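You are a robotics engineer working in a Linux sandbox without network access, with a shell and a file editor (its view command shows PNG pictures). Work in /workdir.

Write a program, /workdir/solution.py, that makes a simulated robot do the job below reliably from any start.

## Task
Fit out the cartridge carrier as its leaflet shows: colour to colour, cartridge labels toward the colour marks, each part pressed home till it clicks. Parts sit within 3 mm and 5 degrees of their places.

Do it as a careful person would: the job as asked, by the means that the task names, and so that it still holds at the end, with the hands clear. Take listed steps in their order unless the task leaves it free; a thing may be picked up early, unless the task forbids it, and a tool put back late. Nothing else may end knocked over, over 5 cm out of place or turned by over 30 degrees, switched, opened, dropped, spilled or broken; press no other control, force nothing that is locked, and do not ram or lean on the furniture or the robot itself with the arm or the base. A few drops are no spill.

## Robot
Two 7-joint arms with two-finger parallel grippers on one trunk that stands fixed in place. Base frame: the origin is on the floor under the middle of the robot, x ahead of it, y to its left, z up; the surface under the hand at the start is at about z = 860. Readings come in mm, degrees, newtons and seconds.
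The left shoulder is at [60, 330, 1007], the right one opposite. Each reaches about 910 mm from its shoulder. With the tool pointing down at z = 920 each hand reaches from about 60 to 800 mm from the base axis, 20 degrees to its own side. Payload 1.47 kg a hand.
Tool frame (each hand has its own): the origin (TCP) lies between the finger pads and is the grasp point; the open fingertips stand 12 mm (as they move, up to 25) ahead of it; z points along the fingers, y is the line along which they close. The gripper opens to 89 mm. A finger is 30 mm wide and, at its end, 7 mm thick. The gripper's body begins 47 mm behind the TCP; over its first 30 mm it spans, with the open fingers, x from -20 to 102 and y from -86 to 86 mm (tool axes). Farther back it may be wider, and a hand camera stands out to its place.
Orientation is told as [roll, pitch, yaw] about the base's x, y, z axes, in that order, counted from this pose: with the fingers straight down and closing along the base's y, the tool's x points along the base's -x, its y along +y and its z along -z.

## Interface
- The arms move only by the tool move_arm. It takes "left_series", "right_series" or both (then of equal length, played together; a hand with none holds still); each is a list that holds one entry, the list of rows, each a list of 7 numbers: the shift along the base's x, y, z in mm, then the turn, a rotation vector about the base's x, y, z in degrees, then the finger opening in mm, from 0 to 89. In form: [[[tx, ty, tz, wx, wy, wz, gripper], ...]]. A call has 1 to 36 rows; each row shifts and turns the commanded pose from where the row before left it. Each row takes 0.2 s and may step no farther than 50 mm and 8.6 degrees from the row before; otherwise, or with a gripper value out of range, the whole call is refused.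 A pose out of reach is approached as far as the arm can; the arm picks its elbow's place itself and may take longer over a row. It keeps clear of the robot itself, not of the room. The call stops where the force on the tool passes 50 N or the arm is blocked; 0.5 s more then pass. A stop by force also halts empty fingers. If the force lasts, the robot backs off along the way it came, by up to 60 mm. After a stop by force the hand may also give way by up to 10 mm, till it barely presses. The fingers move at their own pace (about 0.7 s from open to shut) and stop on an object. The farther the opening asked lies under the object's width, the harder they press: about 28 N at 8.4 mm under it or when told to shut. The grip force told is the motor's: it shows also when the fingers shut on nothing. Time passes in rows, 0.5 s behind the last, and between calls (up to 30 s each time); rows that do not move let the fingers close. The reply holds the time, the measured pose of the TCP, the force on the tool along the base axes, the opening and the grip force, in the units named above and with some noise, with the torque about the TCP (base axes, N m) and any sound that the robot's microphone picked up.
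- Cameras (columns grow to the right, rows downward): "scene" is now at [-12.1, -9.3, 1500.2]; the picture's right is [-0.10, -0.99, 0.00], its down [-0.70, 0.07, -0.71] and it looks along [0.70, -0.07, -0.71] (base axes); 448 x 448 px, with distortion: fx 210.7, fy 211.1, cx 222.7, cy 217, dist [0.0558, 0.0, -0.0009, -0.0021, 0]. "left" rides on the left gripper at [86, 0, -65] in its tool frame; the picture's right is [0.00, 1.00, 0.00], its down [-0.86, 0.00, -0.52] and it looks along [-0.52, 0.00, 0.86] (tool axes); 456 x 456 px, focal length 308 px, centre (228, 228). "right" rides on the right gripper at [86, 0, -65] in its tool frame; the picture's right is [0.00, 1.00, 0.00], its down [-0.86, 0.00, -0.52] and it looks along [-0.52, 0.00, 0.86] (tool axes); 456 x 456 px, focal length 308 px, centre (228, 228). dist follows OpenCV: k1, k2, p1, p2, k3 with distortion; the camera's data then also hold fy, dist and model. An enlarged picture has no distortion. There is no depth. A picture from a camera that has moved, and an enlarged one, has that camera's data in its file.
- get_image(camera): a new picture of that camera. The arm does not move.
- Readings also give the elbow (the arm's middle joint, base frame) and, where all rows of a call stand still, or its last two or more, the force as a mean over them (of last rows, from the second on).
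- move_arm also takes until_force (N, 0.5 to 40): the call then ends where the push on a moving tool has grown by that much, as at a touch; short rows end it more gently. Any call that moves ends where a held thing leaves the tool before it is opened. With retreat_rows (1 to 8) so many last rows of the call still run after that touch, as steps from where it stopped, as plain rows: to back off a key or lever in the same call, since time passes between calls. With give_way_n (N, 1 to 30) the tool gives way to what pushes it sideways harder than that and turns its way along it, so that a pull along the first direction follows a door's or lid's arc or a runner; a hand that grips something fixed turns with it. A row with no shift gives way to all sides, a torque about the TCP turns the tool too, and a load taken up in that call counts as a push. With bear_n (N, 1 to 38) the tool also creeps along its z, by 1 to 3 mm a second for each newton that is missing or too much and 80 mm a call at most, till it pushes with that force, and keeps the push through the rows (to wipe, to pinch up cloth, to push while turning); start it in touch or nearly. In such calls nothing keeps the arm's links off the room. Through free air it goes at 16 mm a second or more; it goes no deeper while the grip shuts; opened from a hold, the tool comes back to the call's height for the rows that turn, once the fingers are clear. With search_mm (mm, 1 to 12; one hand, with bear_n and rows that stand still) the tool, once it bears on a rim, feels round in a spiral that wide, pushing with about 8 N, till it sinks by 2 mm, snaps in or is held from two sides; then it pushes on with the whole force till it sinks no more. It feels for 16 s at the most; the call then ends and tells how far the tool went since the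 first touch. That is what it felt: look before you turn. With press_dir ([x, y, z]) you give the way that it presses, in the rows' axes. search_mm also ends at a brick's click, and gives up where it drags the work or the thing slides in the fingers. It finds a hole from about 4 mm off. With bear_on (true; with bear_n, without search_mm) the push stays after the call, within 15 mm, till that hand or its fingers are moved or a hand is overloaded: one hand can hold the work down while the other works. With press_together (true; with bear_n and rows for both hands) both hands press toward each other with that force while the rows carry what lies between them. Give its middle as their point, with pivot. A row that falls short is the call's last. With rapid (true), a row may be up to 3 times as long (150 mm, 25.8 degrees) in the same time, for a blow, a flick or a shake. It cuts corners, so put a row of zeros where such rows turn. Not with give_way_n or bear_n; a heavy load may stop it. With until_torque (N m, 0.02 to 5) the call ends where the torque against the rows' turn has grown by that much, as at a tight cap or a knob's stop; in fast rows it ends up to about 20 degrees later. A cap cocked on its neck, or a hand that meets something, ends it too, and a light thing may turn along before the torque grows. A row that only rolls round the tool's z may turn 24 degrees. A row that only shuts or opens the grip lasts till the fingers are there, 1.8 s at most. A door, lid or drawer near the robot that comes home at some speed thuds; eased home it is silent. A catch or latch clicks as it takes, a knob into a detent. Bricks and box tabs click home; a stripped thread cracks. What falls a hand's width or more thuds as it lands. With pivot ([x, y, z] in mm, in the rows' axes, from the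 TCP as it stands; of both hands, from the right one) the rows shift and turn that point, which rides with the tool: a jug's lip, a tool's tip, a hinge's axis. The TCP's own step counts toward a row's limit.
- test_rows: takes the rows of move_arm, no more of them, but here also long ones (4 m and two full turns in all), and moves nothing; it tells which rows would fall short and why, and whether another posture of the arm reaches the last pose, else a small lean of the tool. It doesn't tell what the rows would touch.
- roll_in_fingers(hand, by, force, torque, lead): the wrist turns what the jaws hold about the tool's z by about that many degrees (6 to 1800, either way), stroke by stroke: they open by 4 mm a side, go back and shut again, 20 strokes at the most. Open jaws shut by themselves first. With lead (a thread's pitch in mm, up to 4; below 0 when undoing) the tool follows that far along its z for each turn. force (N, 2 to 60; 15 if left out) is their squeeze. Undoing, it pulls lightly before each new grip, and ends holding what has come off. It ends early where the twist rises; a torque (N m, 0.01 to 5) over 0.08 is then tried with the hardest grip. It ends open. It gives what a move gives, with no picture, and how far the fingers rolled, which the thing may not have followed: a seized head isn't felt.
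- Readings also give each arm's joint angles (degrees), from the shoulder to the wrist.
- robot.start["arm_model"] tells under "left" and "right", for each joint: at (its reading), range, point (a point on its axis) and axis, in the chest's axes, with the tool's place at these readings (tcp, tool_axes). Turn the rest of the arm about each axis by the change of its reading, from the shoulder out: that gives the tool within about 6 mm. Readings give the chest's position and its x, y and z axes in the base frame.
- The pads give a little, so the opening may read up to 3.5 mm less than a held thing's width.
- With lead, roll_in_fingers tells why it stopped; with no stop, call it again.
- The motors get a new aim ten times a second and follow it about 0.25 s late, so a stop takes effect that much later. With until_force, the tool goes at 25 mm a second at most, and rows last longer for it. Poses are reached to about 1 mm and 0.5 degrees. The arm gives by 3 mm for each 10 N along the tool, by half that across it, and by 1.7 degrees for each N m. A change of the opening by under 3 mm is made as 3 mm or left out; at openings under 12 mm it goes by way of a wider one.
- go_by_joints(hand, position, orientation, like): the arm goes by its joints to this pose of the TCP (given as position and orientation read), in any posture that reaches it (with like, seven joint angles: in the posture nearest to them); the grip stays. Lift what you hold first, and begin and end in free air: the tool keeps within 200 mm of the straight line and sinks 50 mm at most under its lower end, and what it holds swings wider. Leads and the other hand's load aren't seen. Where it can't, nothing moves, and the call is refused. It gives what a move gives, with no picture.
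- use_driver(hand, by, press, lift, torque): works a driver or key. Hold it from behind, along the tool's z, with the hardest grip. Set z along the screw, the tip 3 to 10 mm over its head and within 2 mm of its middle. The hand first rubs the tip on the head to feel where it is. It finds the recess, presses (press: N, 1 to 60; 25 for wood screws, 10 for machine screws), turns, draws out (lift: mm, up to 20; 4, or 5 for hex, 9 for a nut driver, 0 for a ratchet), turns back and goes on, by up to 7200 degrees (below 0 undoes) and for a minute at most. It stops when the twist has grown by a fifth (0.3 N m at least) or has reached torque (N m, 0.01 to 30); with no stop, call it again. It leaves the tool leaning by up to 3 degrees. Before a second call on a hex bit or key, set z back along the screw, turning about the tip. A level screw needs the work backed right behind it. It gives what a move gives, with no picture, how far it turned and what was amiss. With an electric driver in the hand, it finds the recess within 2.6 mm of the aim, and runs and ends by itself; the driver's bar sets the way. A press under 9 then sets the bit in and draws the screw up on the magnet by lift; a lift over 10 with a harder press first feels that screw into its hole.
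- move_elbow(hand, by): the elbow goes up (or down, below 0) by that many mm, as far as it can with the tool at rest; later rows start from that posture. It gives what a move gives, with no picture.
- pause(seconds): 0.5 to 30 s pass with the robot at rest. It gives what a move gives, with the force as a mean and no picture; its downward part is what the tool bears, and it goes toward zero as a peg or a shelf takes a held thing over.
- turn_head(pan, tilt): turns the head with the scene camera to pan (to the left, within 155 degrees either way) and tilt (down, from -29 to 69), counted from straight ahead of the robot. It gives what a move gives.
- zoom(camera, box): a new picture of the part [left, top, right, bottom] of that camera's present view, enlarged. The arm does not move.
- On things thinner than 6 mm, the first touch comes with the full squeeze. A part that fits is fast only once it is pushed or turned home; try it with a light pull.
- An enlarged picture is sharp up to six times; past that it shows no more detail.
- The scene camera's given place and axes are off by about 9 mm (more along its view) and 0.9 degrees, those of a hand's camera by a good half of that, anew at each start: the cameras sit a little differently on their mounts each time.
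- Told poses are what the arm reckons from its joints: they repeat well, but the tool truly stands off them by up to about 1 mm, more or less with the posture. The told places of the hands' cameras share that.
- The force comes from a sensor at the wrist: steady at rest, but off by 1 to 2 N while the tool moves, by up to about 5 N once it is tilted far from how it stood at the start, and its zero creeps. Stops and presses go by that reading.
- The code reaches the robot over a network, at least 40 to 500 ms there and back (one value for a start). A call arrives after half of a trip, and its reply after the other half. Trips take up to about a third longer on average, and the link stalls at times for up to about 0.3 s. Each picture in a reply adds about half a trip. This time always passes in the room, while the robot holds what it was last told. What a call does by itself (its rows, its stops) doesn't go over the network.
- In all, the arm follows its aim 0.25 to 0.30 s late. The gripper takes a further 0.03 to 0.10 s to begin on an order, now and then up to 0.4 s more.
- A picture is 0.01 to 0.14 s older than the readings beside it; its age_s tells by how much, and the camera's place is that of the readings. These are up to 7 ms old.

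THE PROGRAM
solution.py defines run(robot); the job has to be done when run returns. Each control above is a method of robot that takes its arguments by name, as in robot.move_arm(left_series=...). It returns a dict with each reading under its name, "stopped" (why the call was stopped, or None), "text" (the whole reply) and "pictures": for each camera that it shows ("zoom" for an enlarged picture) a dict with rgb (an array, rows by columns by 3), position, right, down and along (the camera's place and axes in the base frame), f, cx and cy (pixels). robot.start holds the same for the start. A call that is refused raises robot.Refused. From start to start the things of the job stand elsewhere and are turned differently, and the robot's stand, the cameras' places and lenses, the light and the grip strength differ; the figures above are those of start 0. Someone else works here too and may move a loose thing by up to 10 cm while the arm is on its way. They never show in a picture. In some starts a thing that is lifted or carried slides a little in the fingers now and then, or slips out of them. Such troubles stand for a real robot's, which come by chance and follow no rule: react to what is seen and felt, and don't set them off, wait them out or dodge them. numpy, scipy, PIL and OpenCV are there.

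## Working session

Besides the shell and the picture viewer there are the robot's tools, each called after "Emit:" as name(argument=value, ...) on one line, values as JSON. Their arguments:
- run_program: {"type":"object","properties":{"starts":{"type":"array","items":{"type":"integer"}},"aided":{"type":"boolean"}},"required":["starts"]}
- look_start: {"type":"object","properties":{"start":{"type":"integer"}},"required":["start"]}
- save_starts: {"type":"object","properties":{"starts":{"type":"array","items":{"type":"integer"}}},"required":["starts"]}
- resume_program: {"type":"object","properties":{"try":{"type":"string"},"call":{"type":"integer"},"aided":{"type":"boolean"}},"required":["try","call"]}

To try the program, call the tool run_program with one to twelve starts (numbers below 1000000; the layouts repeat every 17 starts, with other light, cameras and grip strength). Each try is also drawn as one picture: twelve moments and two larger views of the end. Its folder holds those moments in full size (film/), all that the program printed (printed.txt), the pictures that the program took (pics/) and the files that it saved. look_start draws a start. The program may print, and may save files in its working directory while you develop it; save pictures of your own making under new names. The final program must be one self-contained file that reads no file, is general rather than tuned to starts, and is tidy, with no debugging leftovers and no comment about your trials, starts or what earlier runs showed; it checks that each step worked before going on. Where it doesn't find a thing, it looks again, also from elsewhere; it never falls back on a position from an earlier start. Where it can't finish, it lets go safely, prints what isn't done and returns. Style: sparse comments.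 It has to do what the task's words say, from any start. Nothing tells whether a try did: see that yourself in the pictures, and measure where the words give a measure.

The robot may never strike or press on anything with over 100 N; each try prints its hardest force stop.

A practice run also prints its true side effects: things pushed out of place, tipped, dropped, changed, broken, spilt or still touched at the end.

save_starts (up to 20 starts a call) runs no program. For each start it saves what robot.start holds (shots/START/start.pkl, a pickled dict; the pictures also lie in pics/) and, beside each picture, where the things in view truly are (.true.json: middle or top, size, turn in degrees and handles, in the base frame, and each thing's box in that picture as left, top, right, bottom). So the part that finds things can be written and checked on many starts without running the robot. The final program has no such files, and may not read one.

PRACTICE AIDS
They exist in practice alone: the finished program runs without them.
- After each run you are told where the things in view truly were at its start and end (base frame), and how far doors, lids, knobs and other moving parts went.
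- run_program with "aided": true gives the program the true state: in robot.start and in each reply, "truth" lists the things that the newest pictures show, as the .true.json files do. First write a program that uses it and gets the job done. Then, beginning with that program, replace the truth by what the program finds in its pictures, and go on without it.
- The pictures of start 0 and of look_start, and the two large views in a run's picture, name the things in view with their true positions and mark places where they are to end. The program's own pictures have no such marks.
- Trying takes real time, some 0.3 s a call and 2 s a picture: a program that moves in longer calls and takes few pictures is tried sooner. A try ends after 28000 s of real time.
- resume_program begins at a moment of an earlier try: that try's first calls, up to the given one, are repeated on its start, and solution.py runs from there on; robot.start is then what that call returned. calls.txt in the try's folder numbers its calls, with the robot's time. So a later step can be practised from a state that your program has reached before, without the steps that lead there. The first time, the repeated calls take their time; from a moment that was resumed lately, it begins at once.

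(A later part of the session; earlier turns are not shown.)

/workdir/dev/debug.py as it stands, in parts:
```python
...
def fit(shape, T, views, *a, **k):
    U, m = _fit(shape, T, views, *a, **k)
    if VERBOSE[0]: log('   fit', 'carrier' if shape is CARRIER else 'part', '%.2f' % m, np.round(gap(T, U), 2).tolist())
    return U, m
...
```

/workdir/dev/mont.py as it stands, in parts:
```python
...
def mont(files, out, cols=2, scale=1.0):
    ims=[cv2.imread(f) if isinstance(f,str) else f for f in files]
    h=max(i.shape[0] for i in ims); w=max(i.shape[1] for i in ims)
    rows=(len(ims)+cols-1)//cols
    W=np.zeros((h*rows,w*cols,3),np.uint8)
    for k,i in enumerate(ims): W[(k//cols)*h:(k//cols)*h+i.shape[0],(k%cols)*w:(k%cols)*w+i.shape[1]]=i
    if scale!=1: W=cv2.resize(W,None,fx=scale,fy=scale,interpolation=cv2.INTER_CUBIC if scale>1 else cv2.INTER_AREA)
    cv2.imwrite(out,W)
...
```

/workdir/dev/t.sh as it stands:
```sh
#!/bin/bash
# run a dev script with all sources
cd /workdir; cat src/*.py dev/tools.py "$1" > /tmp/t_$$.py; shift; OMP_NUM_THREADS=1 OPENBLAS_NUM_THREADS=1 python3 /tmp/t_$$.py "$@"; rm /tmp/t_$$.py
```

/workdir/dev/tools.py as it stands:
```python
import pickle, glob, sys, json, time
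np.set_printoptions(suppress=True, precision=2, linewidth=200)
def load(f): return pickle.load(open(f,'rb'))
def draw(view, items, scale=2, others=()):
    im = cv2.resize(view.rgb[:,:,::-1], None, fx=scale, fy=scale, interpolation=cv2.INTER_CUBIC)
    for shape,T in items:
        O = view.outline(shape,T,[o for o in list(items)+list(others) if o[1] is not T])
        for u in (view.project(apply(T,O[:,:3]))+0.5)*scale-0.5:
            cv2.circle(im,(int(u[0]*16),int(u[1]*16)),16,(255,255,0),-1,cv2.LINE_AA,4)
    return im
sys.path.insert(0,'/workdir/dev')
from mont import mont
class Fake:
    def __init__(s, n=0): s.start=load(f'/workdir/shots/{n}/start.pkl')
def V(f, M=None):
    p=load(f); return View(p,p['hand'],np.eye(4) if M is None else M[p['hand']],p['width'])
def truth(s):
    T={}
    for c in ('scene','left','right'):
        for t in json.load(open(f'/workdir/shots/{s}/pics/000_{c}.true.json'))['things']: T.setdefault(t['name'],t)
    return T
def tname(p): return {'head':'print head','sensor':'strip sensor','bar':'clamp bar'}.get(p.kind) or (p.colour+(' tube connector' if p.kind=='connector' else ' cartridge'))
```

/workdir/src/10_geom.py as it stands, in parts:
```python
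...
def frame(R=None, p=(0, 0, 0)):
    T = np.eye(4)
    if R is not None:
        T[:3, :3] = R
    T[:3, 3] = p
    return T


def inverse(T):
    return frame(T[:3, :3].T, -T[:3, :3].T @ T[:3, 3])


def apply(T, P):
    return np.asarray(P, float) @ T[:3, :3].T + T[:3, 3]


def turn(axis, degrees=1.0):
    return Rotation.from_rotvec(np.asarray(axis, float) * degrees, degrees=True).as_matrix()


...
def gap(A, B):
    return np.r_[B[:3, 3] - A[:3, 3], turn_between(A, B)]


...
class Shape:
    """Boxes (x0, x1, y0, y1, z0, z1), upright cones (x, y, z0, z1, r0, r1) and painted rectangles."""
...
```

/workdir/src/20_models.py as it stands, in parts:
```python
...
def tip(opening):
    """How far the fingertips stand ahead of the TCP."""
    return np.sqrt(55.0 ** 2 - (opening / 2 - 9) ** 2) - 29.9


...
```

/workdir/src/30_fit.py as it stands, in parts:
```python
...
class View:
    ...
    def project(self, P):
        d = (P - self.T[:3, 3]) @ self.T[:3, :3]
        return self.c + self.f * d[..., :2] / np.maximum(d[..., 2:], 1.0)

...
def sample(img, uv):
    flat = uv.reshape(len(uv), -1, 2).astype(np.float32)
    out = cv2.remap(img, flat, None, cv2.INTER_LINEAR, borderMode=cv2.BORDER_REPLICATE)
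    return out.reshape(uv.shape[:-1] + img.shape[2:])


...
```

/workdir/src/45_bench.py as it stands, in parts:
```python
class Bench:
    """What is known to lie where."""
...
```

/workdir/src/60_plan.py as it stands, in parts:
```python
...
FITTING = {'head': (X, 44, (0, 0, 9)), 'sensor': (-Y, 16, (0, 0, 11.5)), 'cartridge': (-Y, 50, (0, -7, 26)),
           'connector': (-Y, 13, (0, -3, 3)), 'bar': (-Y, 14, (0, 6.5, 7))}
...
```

View /workdir/runs/009_start4/film.png

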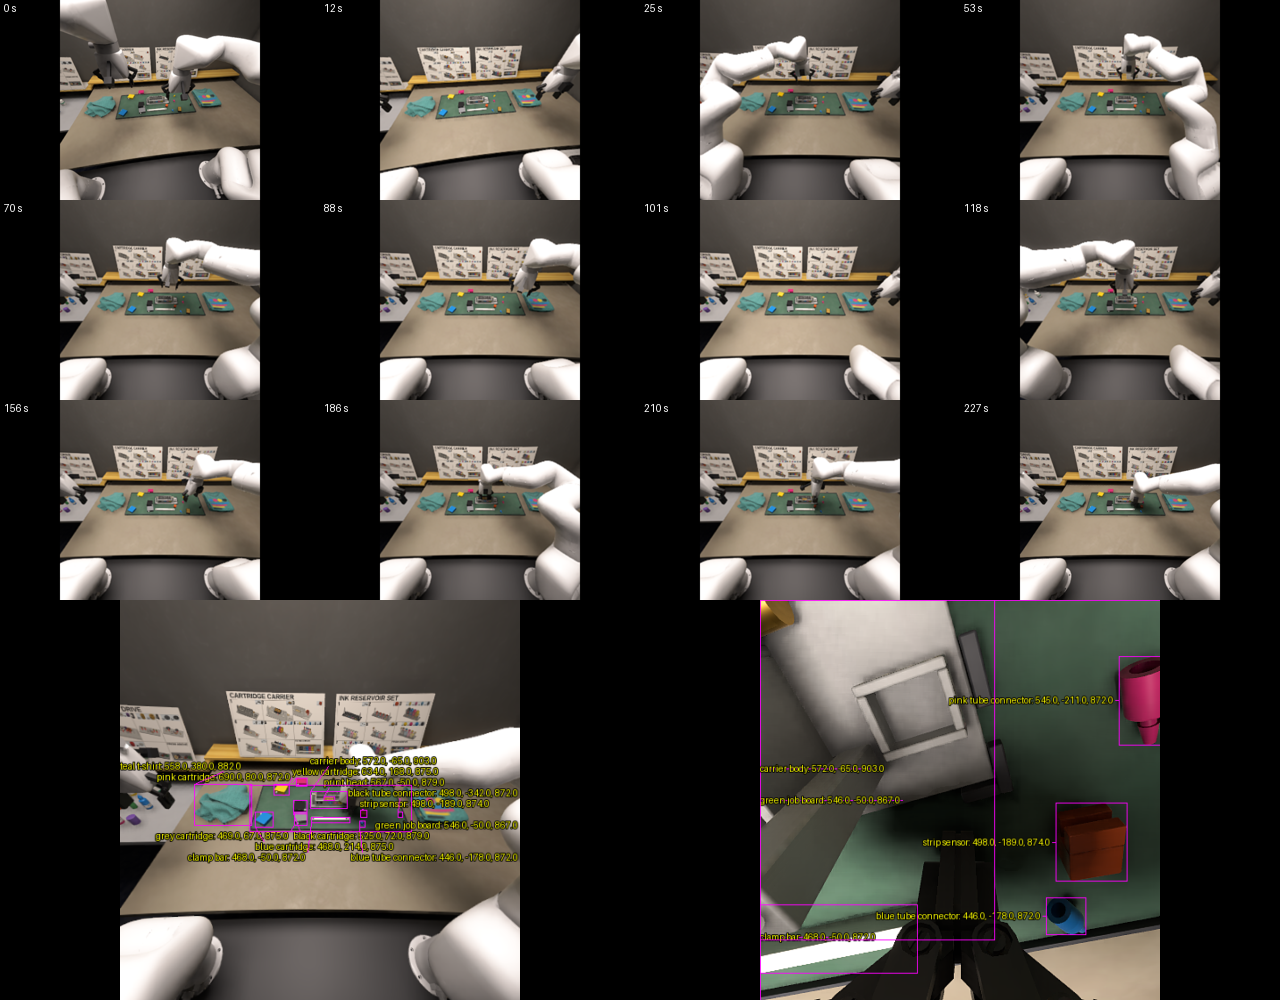

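```bash
cd /workdir && cat dev/mont.py; cat > /tmp/a.py <<'E'
ims=[]
for i in (19,20,21,22,23,24,25,26,27,28):
    p=load(f'runs/009_start4/v{i:03d}.pkl'); ims.append(p['rgb'][:,:,::-1]); print(i,p['rgb'].shape,p['f'],p['width'],p['T'][:3,3])
cv2.imwrite('m.png',np.vstack([np.hstack([cv2.resize(i,(400,400)) for i in ims[k:k+5]]) for k in (0,5)]))
E
dev/t.sh /tmp/a.py
```

```text
import sys, cv2, numpy as np
def mont(files, out, cols=2, scale=1.0):
    ims=[cv2.imread(f) if isinstance(f,str) else f for f in files]
    h=max(i.shape[0] for i in ims); w=max(i.shape[1] for i in ims)
    rows=(len(ims)+cols-1)//cols
    W=np.zeros((h*rows,w*cols,3),np.uint8)
    for k,i in enumerate(ims): W[(k//cols)*h:(k//cols)*h+i.shape[0],(k%cols)*w:(k%cols)*w+i.shape[1]]=i
    if scale!=1: W=cv2.resize(W,None,fx=scale,fy=scale,interpolation=cv2.INTER_CUBIC if scale>1 else cv2.INTER_AREA)
    cv2.imwrite(out,W)
if __name__=='__main__':
    mont(sys.argv[3:], '/workdir/m.png', int(sys.argv[1]), float(sys.argv[2]))
19 (456, 456, 3) 615.7 88.4 [ 470.4 -221.8  984.9]
20 (456, 456, 3) 615.7 88.4 [ 462.5 -248.3  984.6]
21 (456, 456, 3) 492.6 88.4 [ 451.5 -233.9  973. ]
22 (456, 456, 3) 701.9 43.9 [567.8 -49.8 947.4]
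23 (456, 456, 3) 307.9 43.9 [567.8 -49.8 947.4]
24 (456, 456, 3) 701.9 43.9 [566.1 -49.7 916.4]
25 (456, 456, 3) 307.9 43.9 [566.1 -49.7 916.4]
26 (456, 456, 3) 615.7 88.7 [ 522.9 -136.3  984.1]
27 (456, 456, 3) 615.7 88.7 [ 503.9 -115.6  983.8]
28 (456, 456, 3) 492.6 88.7 [ 502.2 -134.6  968.9]
```

View /workdir/m.png

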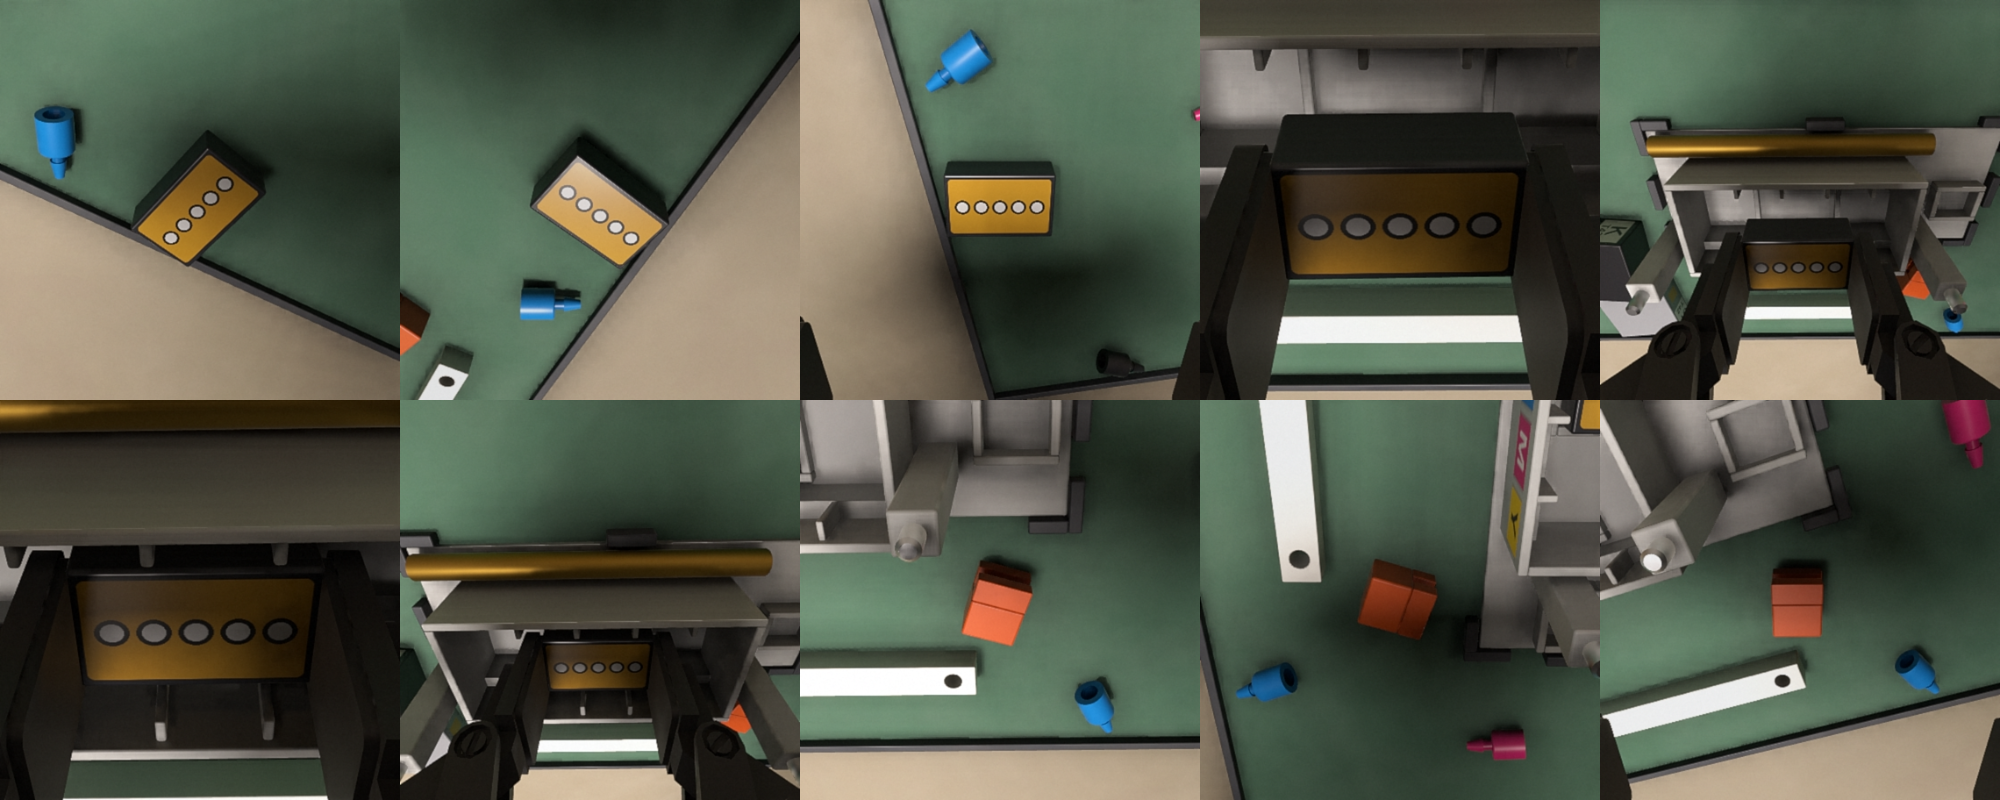

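```bash
cd /workdir && cat > solution.py <<'E'
import numpy as np
def run(robot):
    print(list(robot.start.keys()))
    def mv(rows, g=0, **o):
        r = robot.move_arm(right_series=[[list(map(float,x))+[g] for x in rows]], **o)
        print(o, r['time'], r['right_position'], r['right_orientation'], r['right_ft_force'], r['right_moment'], r['right_width'], r['stopped'], '|', [l for l in r['text'].splitlines() if not l.startswith(('left','right','chest','head','time'))])
        return r
    mv([[0,0,-1.5,0,0,0]]*12, until_force=5)
    mv([[0]*6]*5, bear_n=10)
    mv([[0]*6]*5, bear_n=18)
    mv([[0]*6]*5, bear_n=25)
    mv([[0]*6]*5, bear_n=32)
    r=mv([[0]*6]*2)
    print(r['text'])
    mv([[0]*6]*2, g=48)
    mv([[0,0,15,0,0,0]]*3, g=48)
E
```

```text
(no output)
```

Emit:
resume_program(try="009_start4", call=77)

```text
start 4: the program ran to its end; ended at 200 s after 8 calls; force stops 0; side effects: none; picture: runs/010_start4/film.png
truly, at the start (base frame, mm): print head middle [452.0, -231.0, 874.0], turned 169.0 degrees; strip sensor middle [502.0, -135.0, 874.0], turned 72.0 degrees; black cartridge middle [525.0, 72.0, 879.0], turned 94.0 degrees; grey cartridge middle [469.0, 67.0, 875.0], turned 23.0 degrees; blue cartridge middle [468.0, 214.0, 875.0], turned -108.0 degrees; pink cartridge middle [690.0, 80.0, 872.0], turned 0.0 degrees; yellow cartridge middle [634.0, 168.0, 875.0], turned -1.0 degrees; black tube connector middle [499.0, -341.0, 872.0], turned -30.0 degrees; grey tube connector middle [687.0, -277.0, 866.0], turned -45.0 degrees; blue tube connector middle [446.0, -177.0, 872.0], turned -154.0 degrees; pink tube connector middle [545.0, -210.0, 872.0], turned -171.0 degrees; yellow tube connector middle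 [614.0, -228.0, 872.0], turned -44.0 degrees; clamp bar middle [468.0, -50.0, 872.0], turned -90.0 degrees; green job board middle [546.0, -50.0, 867.0], turned -90.0 degrees; carrier body middle [571.0, -65.0, 903.0], turned -90.0 degrees
truly, at the end (base frame, mm): print head middle [567.0, -49.0, 878.0], turned 90.0 degrees; strip sensor middle [502.0, -135.0, 874.0], turned 72.0 degrees; black cartridge middle [525.0, 72.0, 879.0], turned 90.0 degrees; grey cartridge middle [469.0, 67.0, 875.0], turned 23.0 degrees; blue cartridge middle [468.0, 214.0, 875.0], turned -102.0 degrees; pink cartridge middle [690.0, 80.0, 872.0], turned 0.0 degrees; yellow cartridge middle [634.0, 168.0, 875.0], turned 1.0 degrees; black tube connector middle [498.0, -342.0, 872.0], turned -94.0 degrees; grey tube connector middle [687.0, -277.0, 866.0], turned -45.0 degrees; blue tube connector middle [446.0, -178.0, 872.0], turned -90.0 degrees; pink tube connector middle [546.0, -211.0, 872.0], turned -107.0 degrees; yellow tube connector middle [613.0, -228.0, 872.0], turned -108.0 degrees; clamp bar middle [468.0, -50.0, 872.0], turned -90.0 degrees; carrier body middle [572.0, -64.0, 903.0], turned -90.0 degrees; green job board middle [546.0, -50.0, 867.0], turned -90.0 degrees; teal t-shirt middle [558.0, 380.0, 882.0], its own corners (two of the hem, then the upper outer ends) [[507.0, 357.0, 863.0], [562.0, 386.0, 862.0], [590.0, 318.0, 861.0], [514.0, 495.0, 861.0]], the middle of its top edge [603.0, 415.0, 862.0], 22% lying open
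me', 'left_position', 'left_orientation', 'left_ft_force', 'left_moment', 'left_width', 'left_grip_force', 'left_joint angles', 'left_elbow', 'right_position', 'right_orientation', 'right_ft_force', 'right_moment', 'right_width', 'right_grip_force', 'right_joint angles', 'right_elbow', "right joints allow a turn about the tool's z of", 'chest position', 'chest axes', 'head pan, tilt', 'pictures', 'arm_model']
{'until_force': 5} 189.0 [565.6, -49.2, 906.0] [0.4, 0.5, 179.7] [-0.5, -0.3, -0.3] [0.05, -0.06, 0.0] 43.9 stopped in row 11 (right hand): the force on the tool changed by as much as was asked; the commanded pose now lies on the row's line, as far along as the tool got | ["stopped in row 11 (right hand): the force on the tool changed by as much as was asked; the commanded pose now lies on the row's line, as far along as the tool got"]
{'bear_n': 10} 190.6 [565.0, -48.4, 902.3] [0.9, 0.7, 179.8] [-4.7, -1.7, 6.1] [-0.14, 0.08, 0.0] 43.9 None | ['heard: snap']
{'bear_n': 18} 192.3 [565.0, -48.4, 902.2] [0.7, 0.7, 179.8] [-10.3, -4.0, 18.8] [-0.36, 0.25, 0.03] 43.9 None | []
{'bear_n': 25} 193.9 [565.0, -48.4, 902.1] [0.6, 0.7, 179.9] [-13.4, -5.8, 24.8] [-0.35, 0.35, 0.03] 43.9 None | []
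{'bear_n': 32} 195.5 [566.5, -48.4, 899.6] [0.2, 1.1, 179.7] [-14.7, -7.0, 29.5] [-0.24, 0.26, -0.02] 43.9 None | []
{} 196.6 [566.5, -48.3, 899.6] [0.2, 1.1, 179.7] [-14.6, -7.1, 29.4] [-0.21, 0.25, -0.02] 43.9 None | []
time: 196.6
left_position: [328.8, 420.2, 1120.8]
left_orientation: [0.0, 0.1, -179.7]
left_ft_force: [0.4, -0.6, -0.1]
left_mean force: [0.39, -0.56, -0.12]
left_moment: [0.08, 0.06, 0.01]
left_width: 88.7
left_grip_force: 0.0
left_joint angles: [-0.8, -37.2, -11.2, 123.5, -6.8, 93.1, -9.9]
left_elbow: [-75.8, 338.1, 1271.9]
right_position: [566.5, -48.3, 899.6]
right_orientation: [0.2, 1.1, 179.7]
right_ft_force: [-14.6, -7.1, 29.4]
right_mean force: [-14.63, -7.17, 29.49]
right_moment: [-0.21, 0.25, -0.02]
right_width: 43.9
right_grip_force: 27.9
right_joint angles: [30.6, 23.9, -1.5, 96.9, -0.1, 58.4, 29.6]
right_elbow: [204.0, -246.1, 1253.1]
right joints allow a turn about the tool's z of: [180.0, -240.0]
chest position: [-0.8, 0.0, 1006.9]
chest axes: [[1.0, 0.0, 0.0009], [0.0, 1.0, 0.0001], [-0.0009, -0.0001, 1.0]]
head pan, tilt: [0.0, 45.0]
{} 198.7 [566.5, -48.4, 899.7] [0.2, 1.1, 179.7] [-0.1, -0.4, 0.0] [0.05, -0.01, 0.01] 47.9 None | []
{} 199.9 [566.1, -49.3, 924.8] [0.3, 0.5, 179.7] [0.2, -0.1, -0.2] [0.02, 0.02, -0.01] 47.9 None | []
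```

```bash
cd /workdir && cat > solution.py <<'E'
import numpy as np
def run(robot):
    def mv(rows, g=0, **o):
        r = robot.move_arm(right_series=[[list(map(float,x))+[g] for x in rows]], **o)
        print(rows[0][:3], len(rows), g, o, r['time'], r['right_position'], r['right_orientation'], r['right_ft_force'], r['right_width'], '|', [l[:230] for l in r['text'].splitlines() if not l.startswith(('left','right','chest','head','time'))])
        return r
    mv([[0,1.8,0,0,0,0]])
    mv([[0,0,-1.5,0,0,0]]*12, until_force=3)
    mv([[0]*6]*3, bear_n=22, search_mm=4)
    mv([[0]*6]*2)
    mv([[0]*6]*5, bear_n=22, give_way_n=3)
    mv([[0]*6]*2)
    mv([[0,0,3,0,0,0]])
    mv([[0]*6]*2, g=48)
    mv([[0]*6]*2, g=48)
    mv([[0,0,1,0,0,0]], g=48)
    mv([[0,0,15,0,0,0]]*3, g=48)
E
```

```text
(no output)
```

Emit:
resume_program(try="009_start4", call=77)

```text
start 4: the program ran to its end; ended at 202 s after 11 calls; force stops 0; side effects: none; picture: runs/011_start4/film.png
truly, at the start (base frame, mm): print head middle [452.0, -231.0, 874.0], turned 169.0 degrees; strip sensor middle [502.0, -135.0, 874.0], turned 72.0 degrees; black cartridge middle [525.0, 72.0, 879.0], turned 94.0 degrees; grey cartridge middle [469.0, 67.0, 875.0], turned 23.0 degrees; blue cartridge middle [468.0, 214.0, 875.0], turned -108.0 degrees; pink cartridge middle [690.0, 80.0, 872.0], turned 0.0 degrees; yellow cartridge middle [634.0, 168.0, 875.0], turned -1.0 degrees; black tube connector middle [499.0, -341.0, 872.0], turned -30.0 degrees; grey tube connector middle [687.0, -277.0, 866.0], turned -45.0 degrees; blue tube connector middle [446.0, -177.0, 872.0], turned -154.0 degrees; pink tube connector middle [545.0, -210.0, 872.0], turned -171.0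 degrees; yellow tube connector middle [614.0, -228.0, 872.0], turned -44.0 degrees; clamp bar middle [468.0, -50.0, 872.0], turned -90.0 degrees; green job board middle [546.0, -50.0, 867.0], turned -90.0 degrees; carrier body middle [571.0, -65.0, 903.0], turned -90.0 degrees
truly, at the end (base frame, mm): print head middle [566.0, -50.0, 878.0], turned 89.0 degrees; strip sensor middle [502.0, -135.0, 874.0], turned 72.0 degrees; black cartridge middle [525.0, 72.0, 879.0], turned 90.0 degrees; grey cartridge middle [469.0, 67.0, 875.0], turned 23.0 degrees; blue cartridge middle [468.0, 214.0, 875.0], turned -102.0 degrees; pink cartridge middle [690.0, 80.0, 872.0], turned 0.0 degrees; yellow cartridge middle [634.0, 168.0, 875.0], turned 1.0 degrees; black tube connector middle [498.0, -342.0, 872.0], turned -94.0 degrees; blue tube connector middle [446.0, -178.0, 872.0], turned -90.0 degrees; clamp bar middle [468.0, -50.0, 872.0], turned -90.0 degrees; carrier body middle [571.0, -65.0, 903.0], turned -90.0 degrees; green job board middle [546.0, -50.0, 867.0], turned -90.0 degrees; teal t-shirt middle [558.0, 380.0, 882.0], its own corners (two of the hem, then the upper outer ends) [[507.0, 357.0, 863.0], [562.0, 386.0, 862.0], [590.0, 318.0, 861.0], [514.0, 495.0, 861.0]], the middle of its top edge [603.0, 415.0, 862.0], 22% lying open; reservoir set leaflet middle [831.0, -275.0, 1082.0], turned -90.0 degrees; cartridge carrier leaflet middle [835.0, 173.0, 1082.0], turned -90.0 degrees; folded teal t-shirt middle [571.0, -490.0, 870.0], turned -91.0 degrees
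[0, 1.8, 0] 1 0 {} 187.0 [565.6, -47.9, 917.5] [0.2, 0.5, 179.9] [-0.1, -0.2, -0.2] 43.9 | []
[0, 0, -1.5] 12 0 {'until_force': 3} 189.7 [565.5, -47.9, 905.9] [0.2, 0.5, 179.8] [-0.9, -0.3, -0.1] 43.9 | ["stopped in row 10 (right hand): the force on the tool changed by as much as was asked; the commanded pose now lies on the row's line, as far along as the tool got"]
[0, 0, 0] 3 0 {'bear_n': 22, 'search_mm': 4} 193.0 [564.7, -48.2, 902.2] [1.0, 0.9, 179.6] [-0.2, -0.1, 1.0] 43.9 | ['the right tool went since the first touch: [-1.2, -0.6, -3.8]', 'heard: snap', 'stopped in row 3 (right hand): it sank and bears again, or is held from two sides; the commanded pose is now the measured one']
[0, 0, 0] 2 0 {} 194.1 [564.7, -48.2, 902.2] [1.0, 0.9, 179.6] [0.0, -0.3, 0.3] 43.9 | []
[0, 0, 0] 5 0 {'bear_n': 22, 'give_way_n': 3} 195.7 [564.7, -48.1, 902.1] [1.0, 1.2, 179.6] [-3.3, -2.1, 19.7] 43.9 | []
[0, 0, 0] 2 0 {} 196.7 [564.7, -48.1, 902.1] [1.0, 1.2, 179.6] [-3.0, -2.0, 19.9] 43.9 | []
[0, 0, 3] 1 0 {} 197.6 [564.6, -48.1, 902.1] [1.0, 1.3, 179.6] [-0.4, -0.2, 15.2] 43.9 | []
[0, 0, 0] 2 48 {} 199.0 [564.6, -48.1, 902.1] [1.0, 1.2, 179.6] [0.2, 0.1, -0.2] 47.9 | []
[0, 0, 0] 2 48 {} 200.1 [564.7, -48.1, 902.1] [1.0, 1.2, 179.6] [0.1, -0.3, -0.2] 47.9 | []
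[0, 0, 1] 1 48 {} 200.9 [564.1, -49.0, 898.6] [0.8, 1.1, 179.6] [1.1, 1.2, 8.4] 49.0 | []
[0, 0, 15] 3 48 {} 202.2 [561.5, -50.5, 936.2] [1.4, 0.7, 179.6] [-0.2, -0.3, -0.3] 47.9 | []
```

```bash
cd /workdir && for d in runs/007* runs/008* runs/009*; do echo $d $(ls --time-style=+%T -ltr $d | awk 'NR==2{a=$6} {b=$6} END{print a,b}') $(wc -l < $d/calls.txt) $(tail -1 $d/calls.txt); done; cat runs/009_start4/printed.txt | tail -2; nproc
```

```text
runs/007_start0 00:00:00 07:00:22 57 57 95.2 s go_by_joints
runs/007_start13 00:00:00 07:00:31 57 57 124.1 s go_by_joints
runs/007_start2 00:00:00 07:00:29 57 57 94.3 s go_by_joints
runs/007_start4 00:00:00 07:00:22 57 57 96.1 s go_by_joints
runs/007_start5 00:00:00 07:00:29 57 57 116.0 s go_by_joints
runs/007_start8 00:00:00 07:00:37 57 57 121.5 s go_by_joints
runs/008_start13 00:00:00 07:04:40 91 91 189.0 s go_by_joints
runs/008_start4 00:00:00 07:04:25 91 91 140.2 s go_by_joints
runs/009_start4 00:00:00 07:33:37 100 100 227.4 s move_arm

seated 1 calls 100 sim 227.4 real 144
2
```

```bash
cd /workdir
cat >> dev/tools.py <<'E'
def VV(run, i):
    p=load(f'/workdir/runs/{run}/v{i:03d}.pkl'); v=View(p,p['hand'],p['mount'],p['width']); v.p=p; return v
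def bench_of(v):
    b=Bench(v.p['carrier'])
    for q in b.parts: q.T,q.seated=v.p['parts'][q.name]
    return b
E
cat > /tmp/a.py <<'E'
vs=[VV('009_start4',i) for i in (19,20,21,22,24)]
b=bench_of(vs[2]); part=b.parts[0]
body=Shape([(-14,14,-22,22,0,16)],bevel=0.4)
T=part.T
T=frame(turn(Z,np.degrees(np.arctan2(T[1,0],T[0,0]))),[*T[:2,3],866.3])
T,m=fit(body,T,vs[:3],[2,2,2,.1,.1,2]); print(T[:3,3],m)
ims=[]
def rect(v,T,z):
    xs=np.arange(-18,18,.1); ys=np.arange(-26,26,.1)
    G=np.stack(np.meshgrid(ys,xs),-1); P=np.dstack([G[...,1],G[...,0],np.full(G.shape[:2],z)])
    im=sample(v.rgb,v.project(apply(T,P)))
    hsv=cv2.cvtColor(im,cv2.COLOR_RGB2HSV); a=im[...,0].astype(float)-im[...,2]
    px=a[:,100:120].mean(1); py=a[90:110].mean(0)
    def ext(p,s): i=np.flatnonzero(p>p[len(p)//4:-len(p)//4].mean()/2); return s[i[0]],s[i[-1]]
    print(np.round(ext(px,xs),1),np.round(ext(py,ys),1))
    return im[:,:,::-1]
for v in vs[:3]: ims.append(rect(v,T,16))
for v in vs[3:]:
    camera,width,tips=FITTING['head']
    hold=frame(np.column_stack([camera,np.cross(-Z,camera),-Z]),tips+tip(width)*Z)
    U=v.p['T']@inverse(hold)
    U2,m=fit(body,U,[v],[3,.3,3,.3,5,.3],axes=v.p['T']); print(gap(U,U2),m)
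    ims.append(rect(v,U2,16)); ims.append(cv2.resize(draw(v,[(part.shape,U2)]),(520,520)))
mont(ims,'m.png',4)
E
dev/t.sh /tmp/a.py
```

```text
[ 452.67 -231.55  866.09] 0.3914624259833637
[-12.1  12.2] [-20.2  20.3]
[-11.8  12.4] [-20.   20.5]
[-11.9  12.4] [-20.3  20.3]
[ 2.69 -0.26  0.82  0.4  -4.47  0.23] 0.7536406569710393
[-12.3  14.1] [-16.9  19.5]
[-5.48  0.02 -6.52 -0.14 -1.38 -0.16] 0.21802427279802458
[-13.3  13.9] [-16.4  21.2]
```

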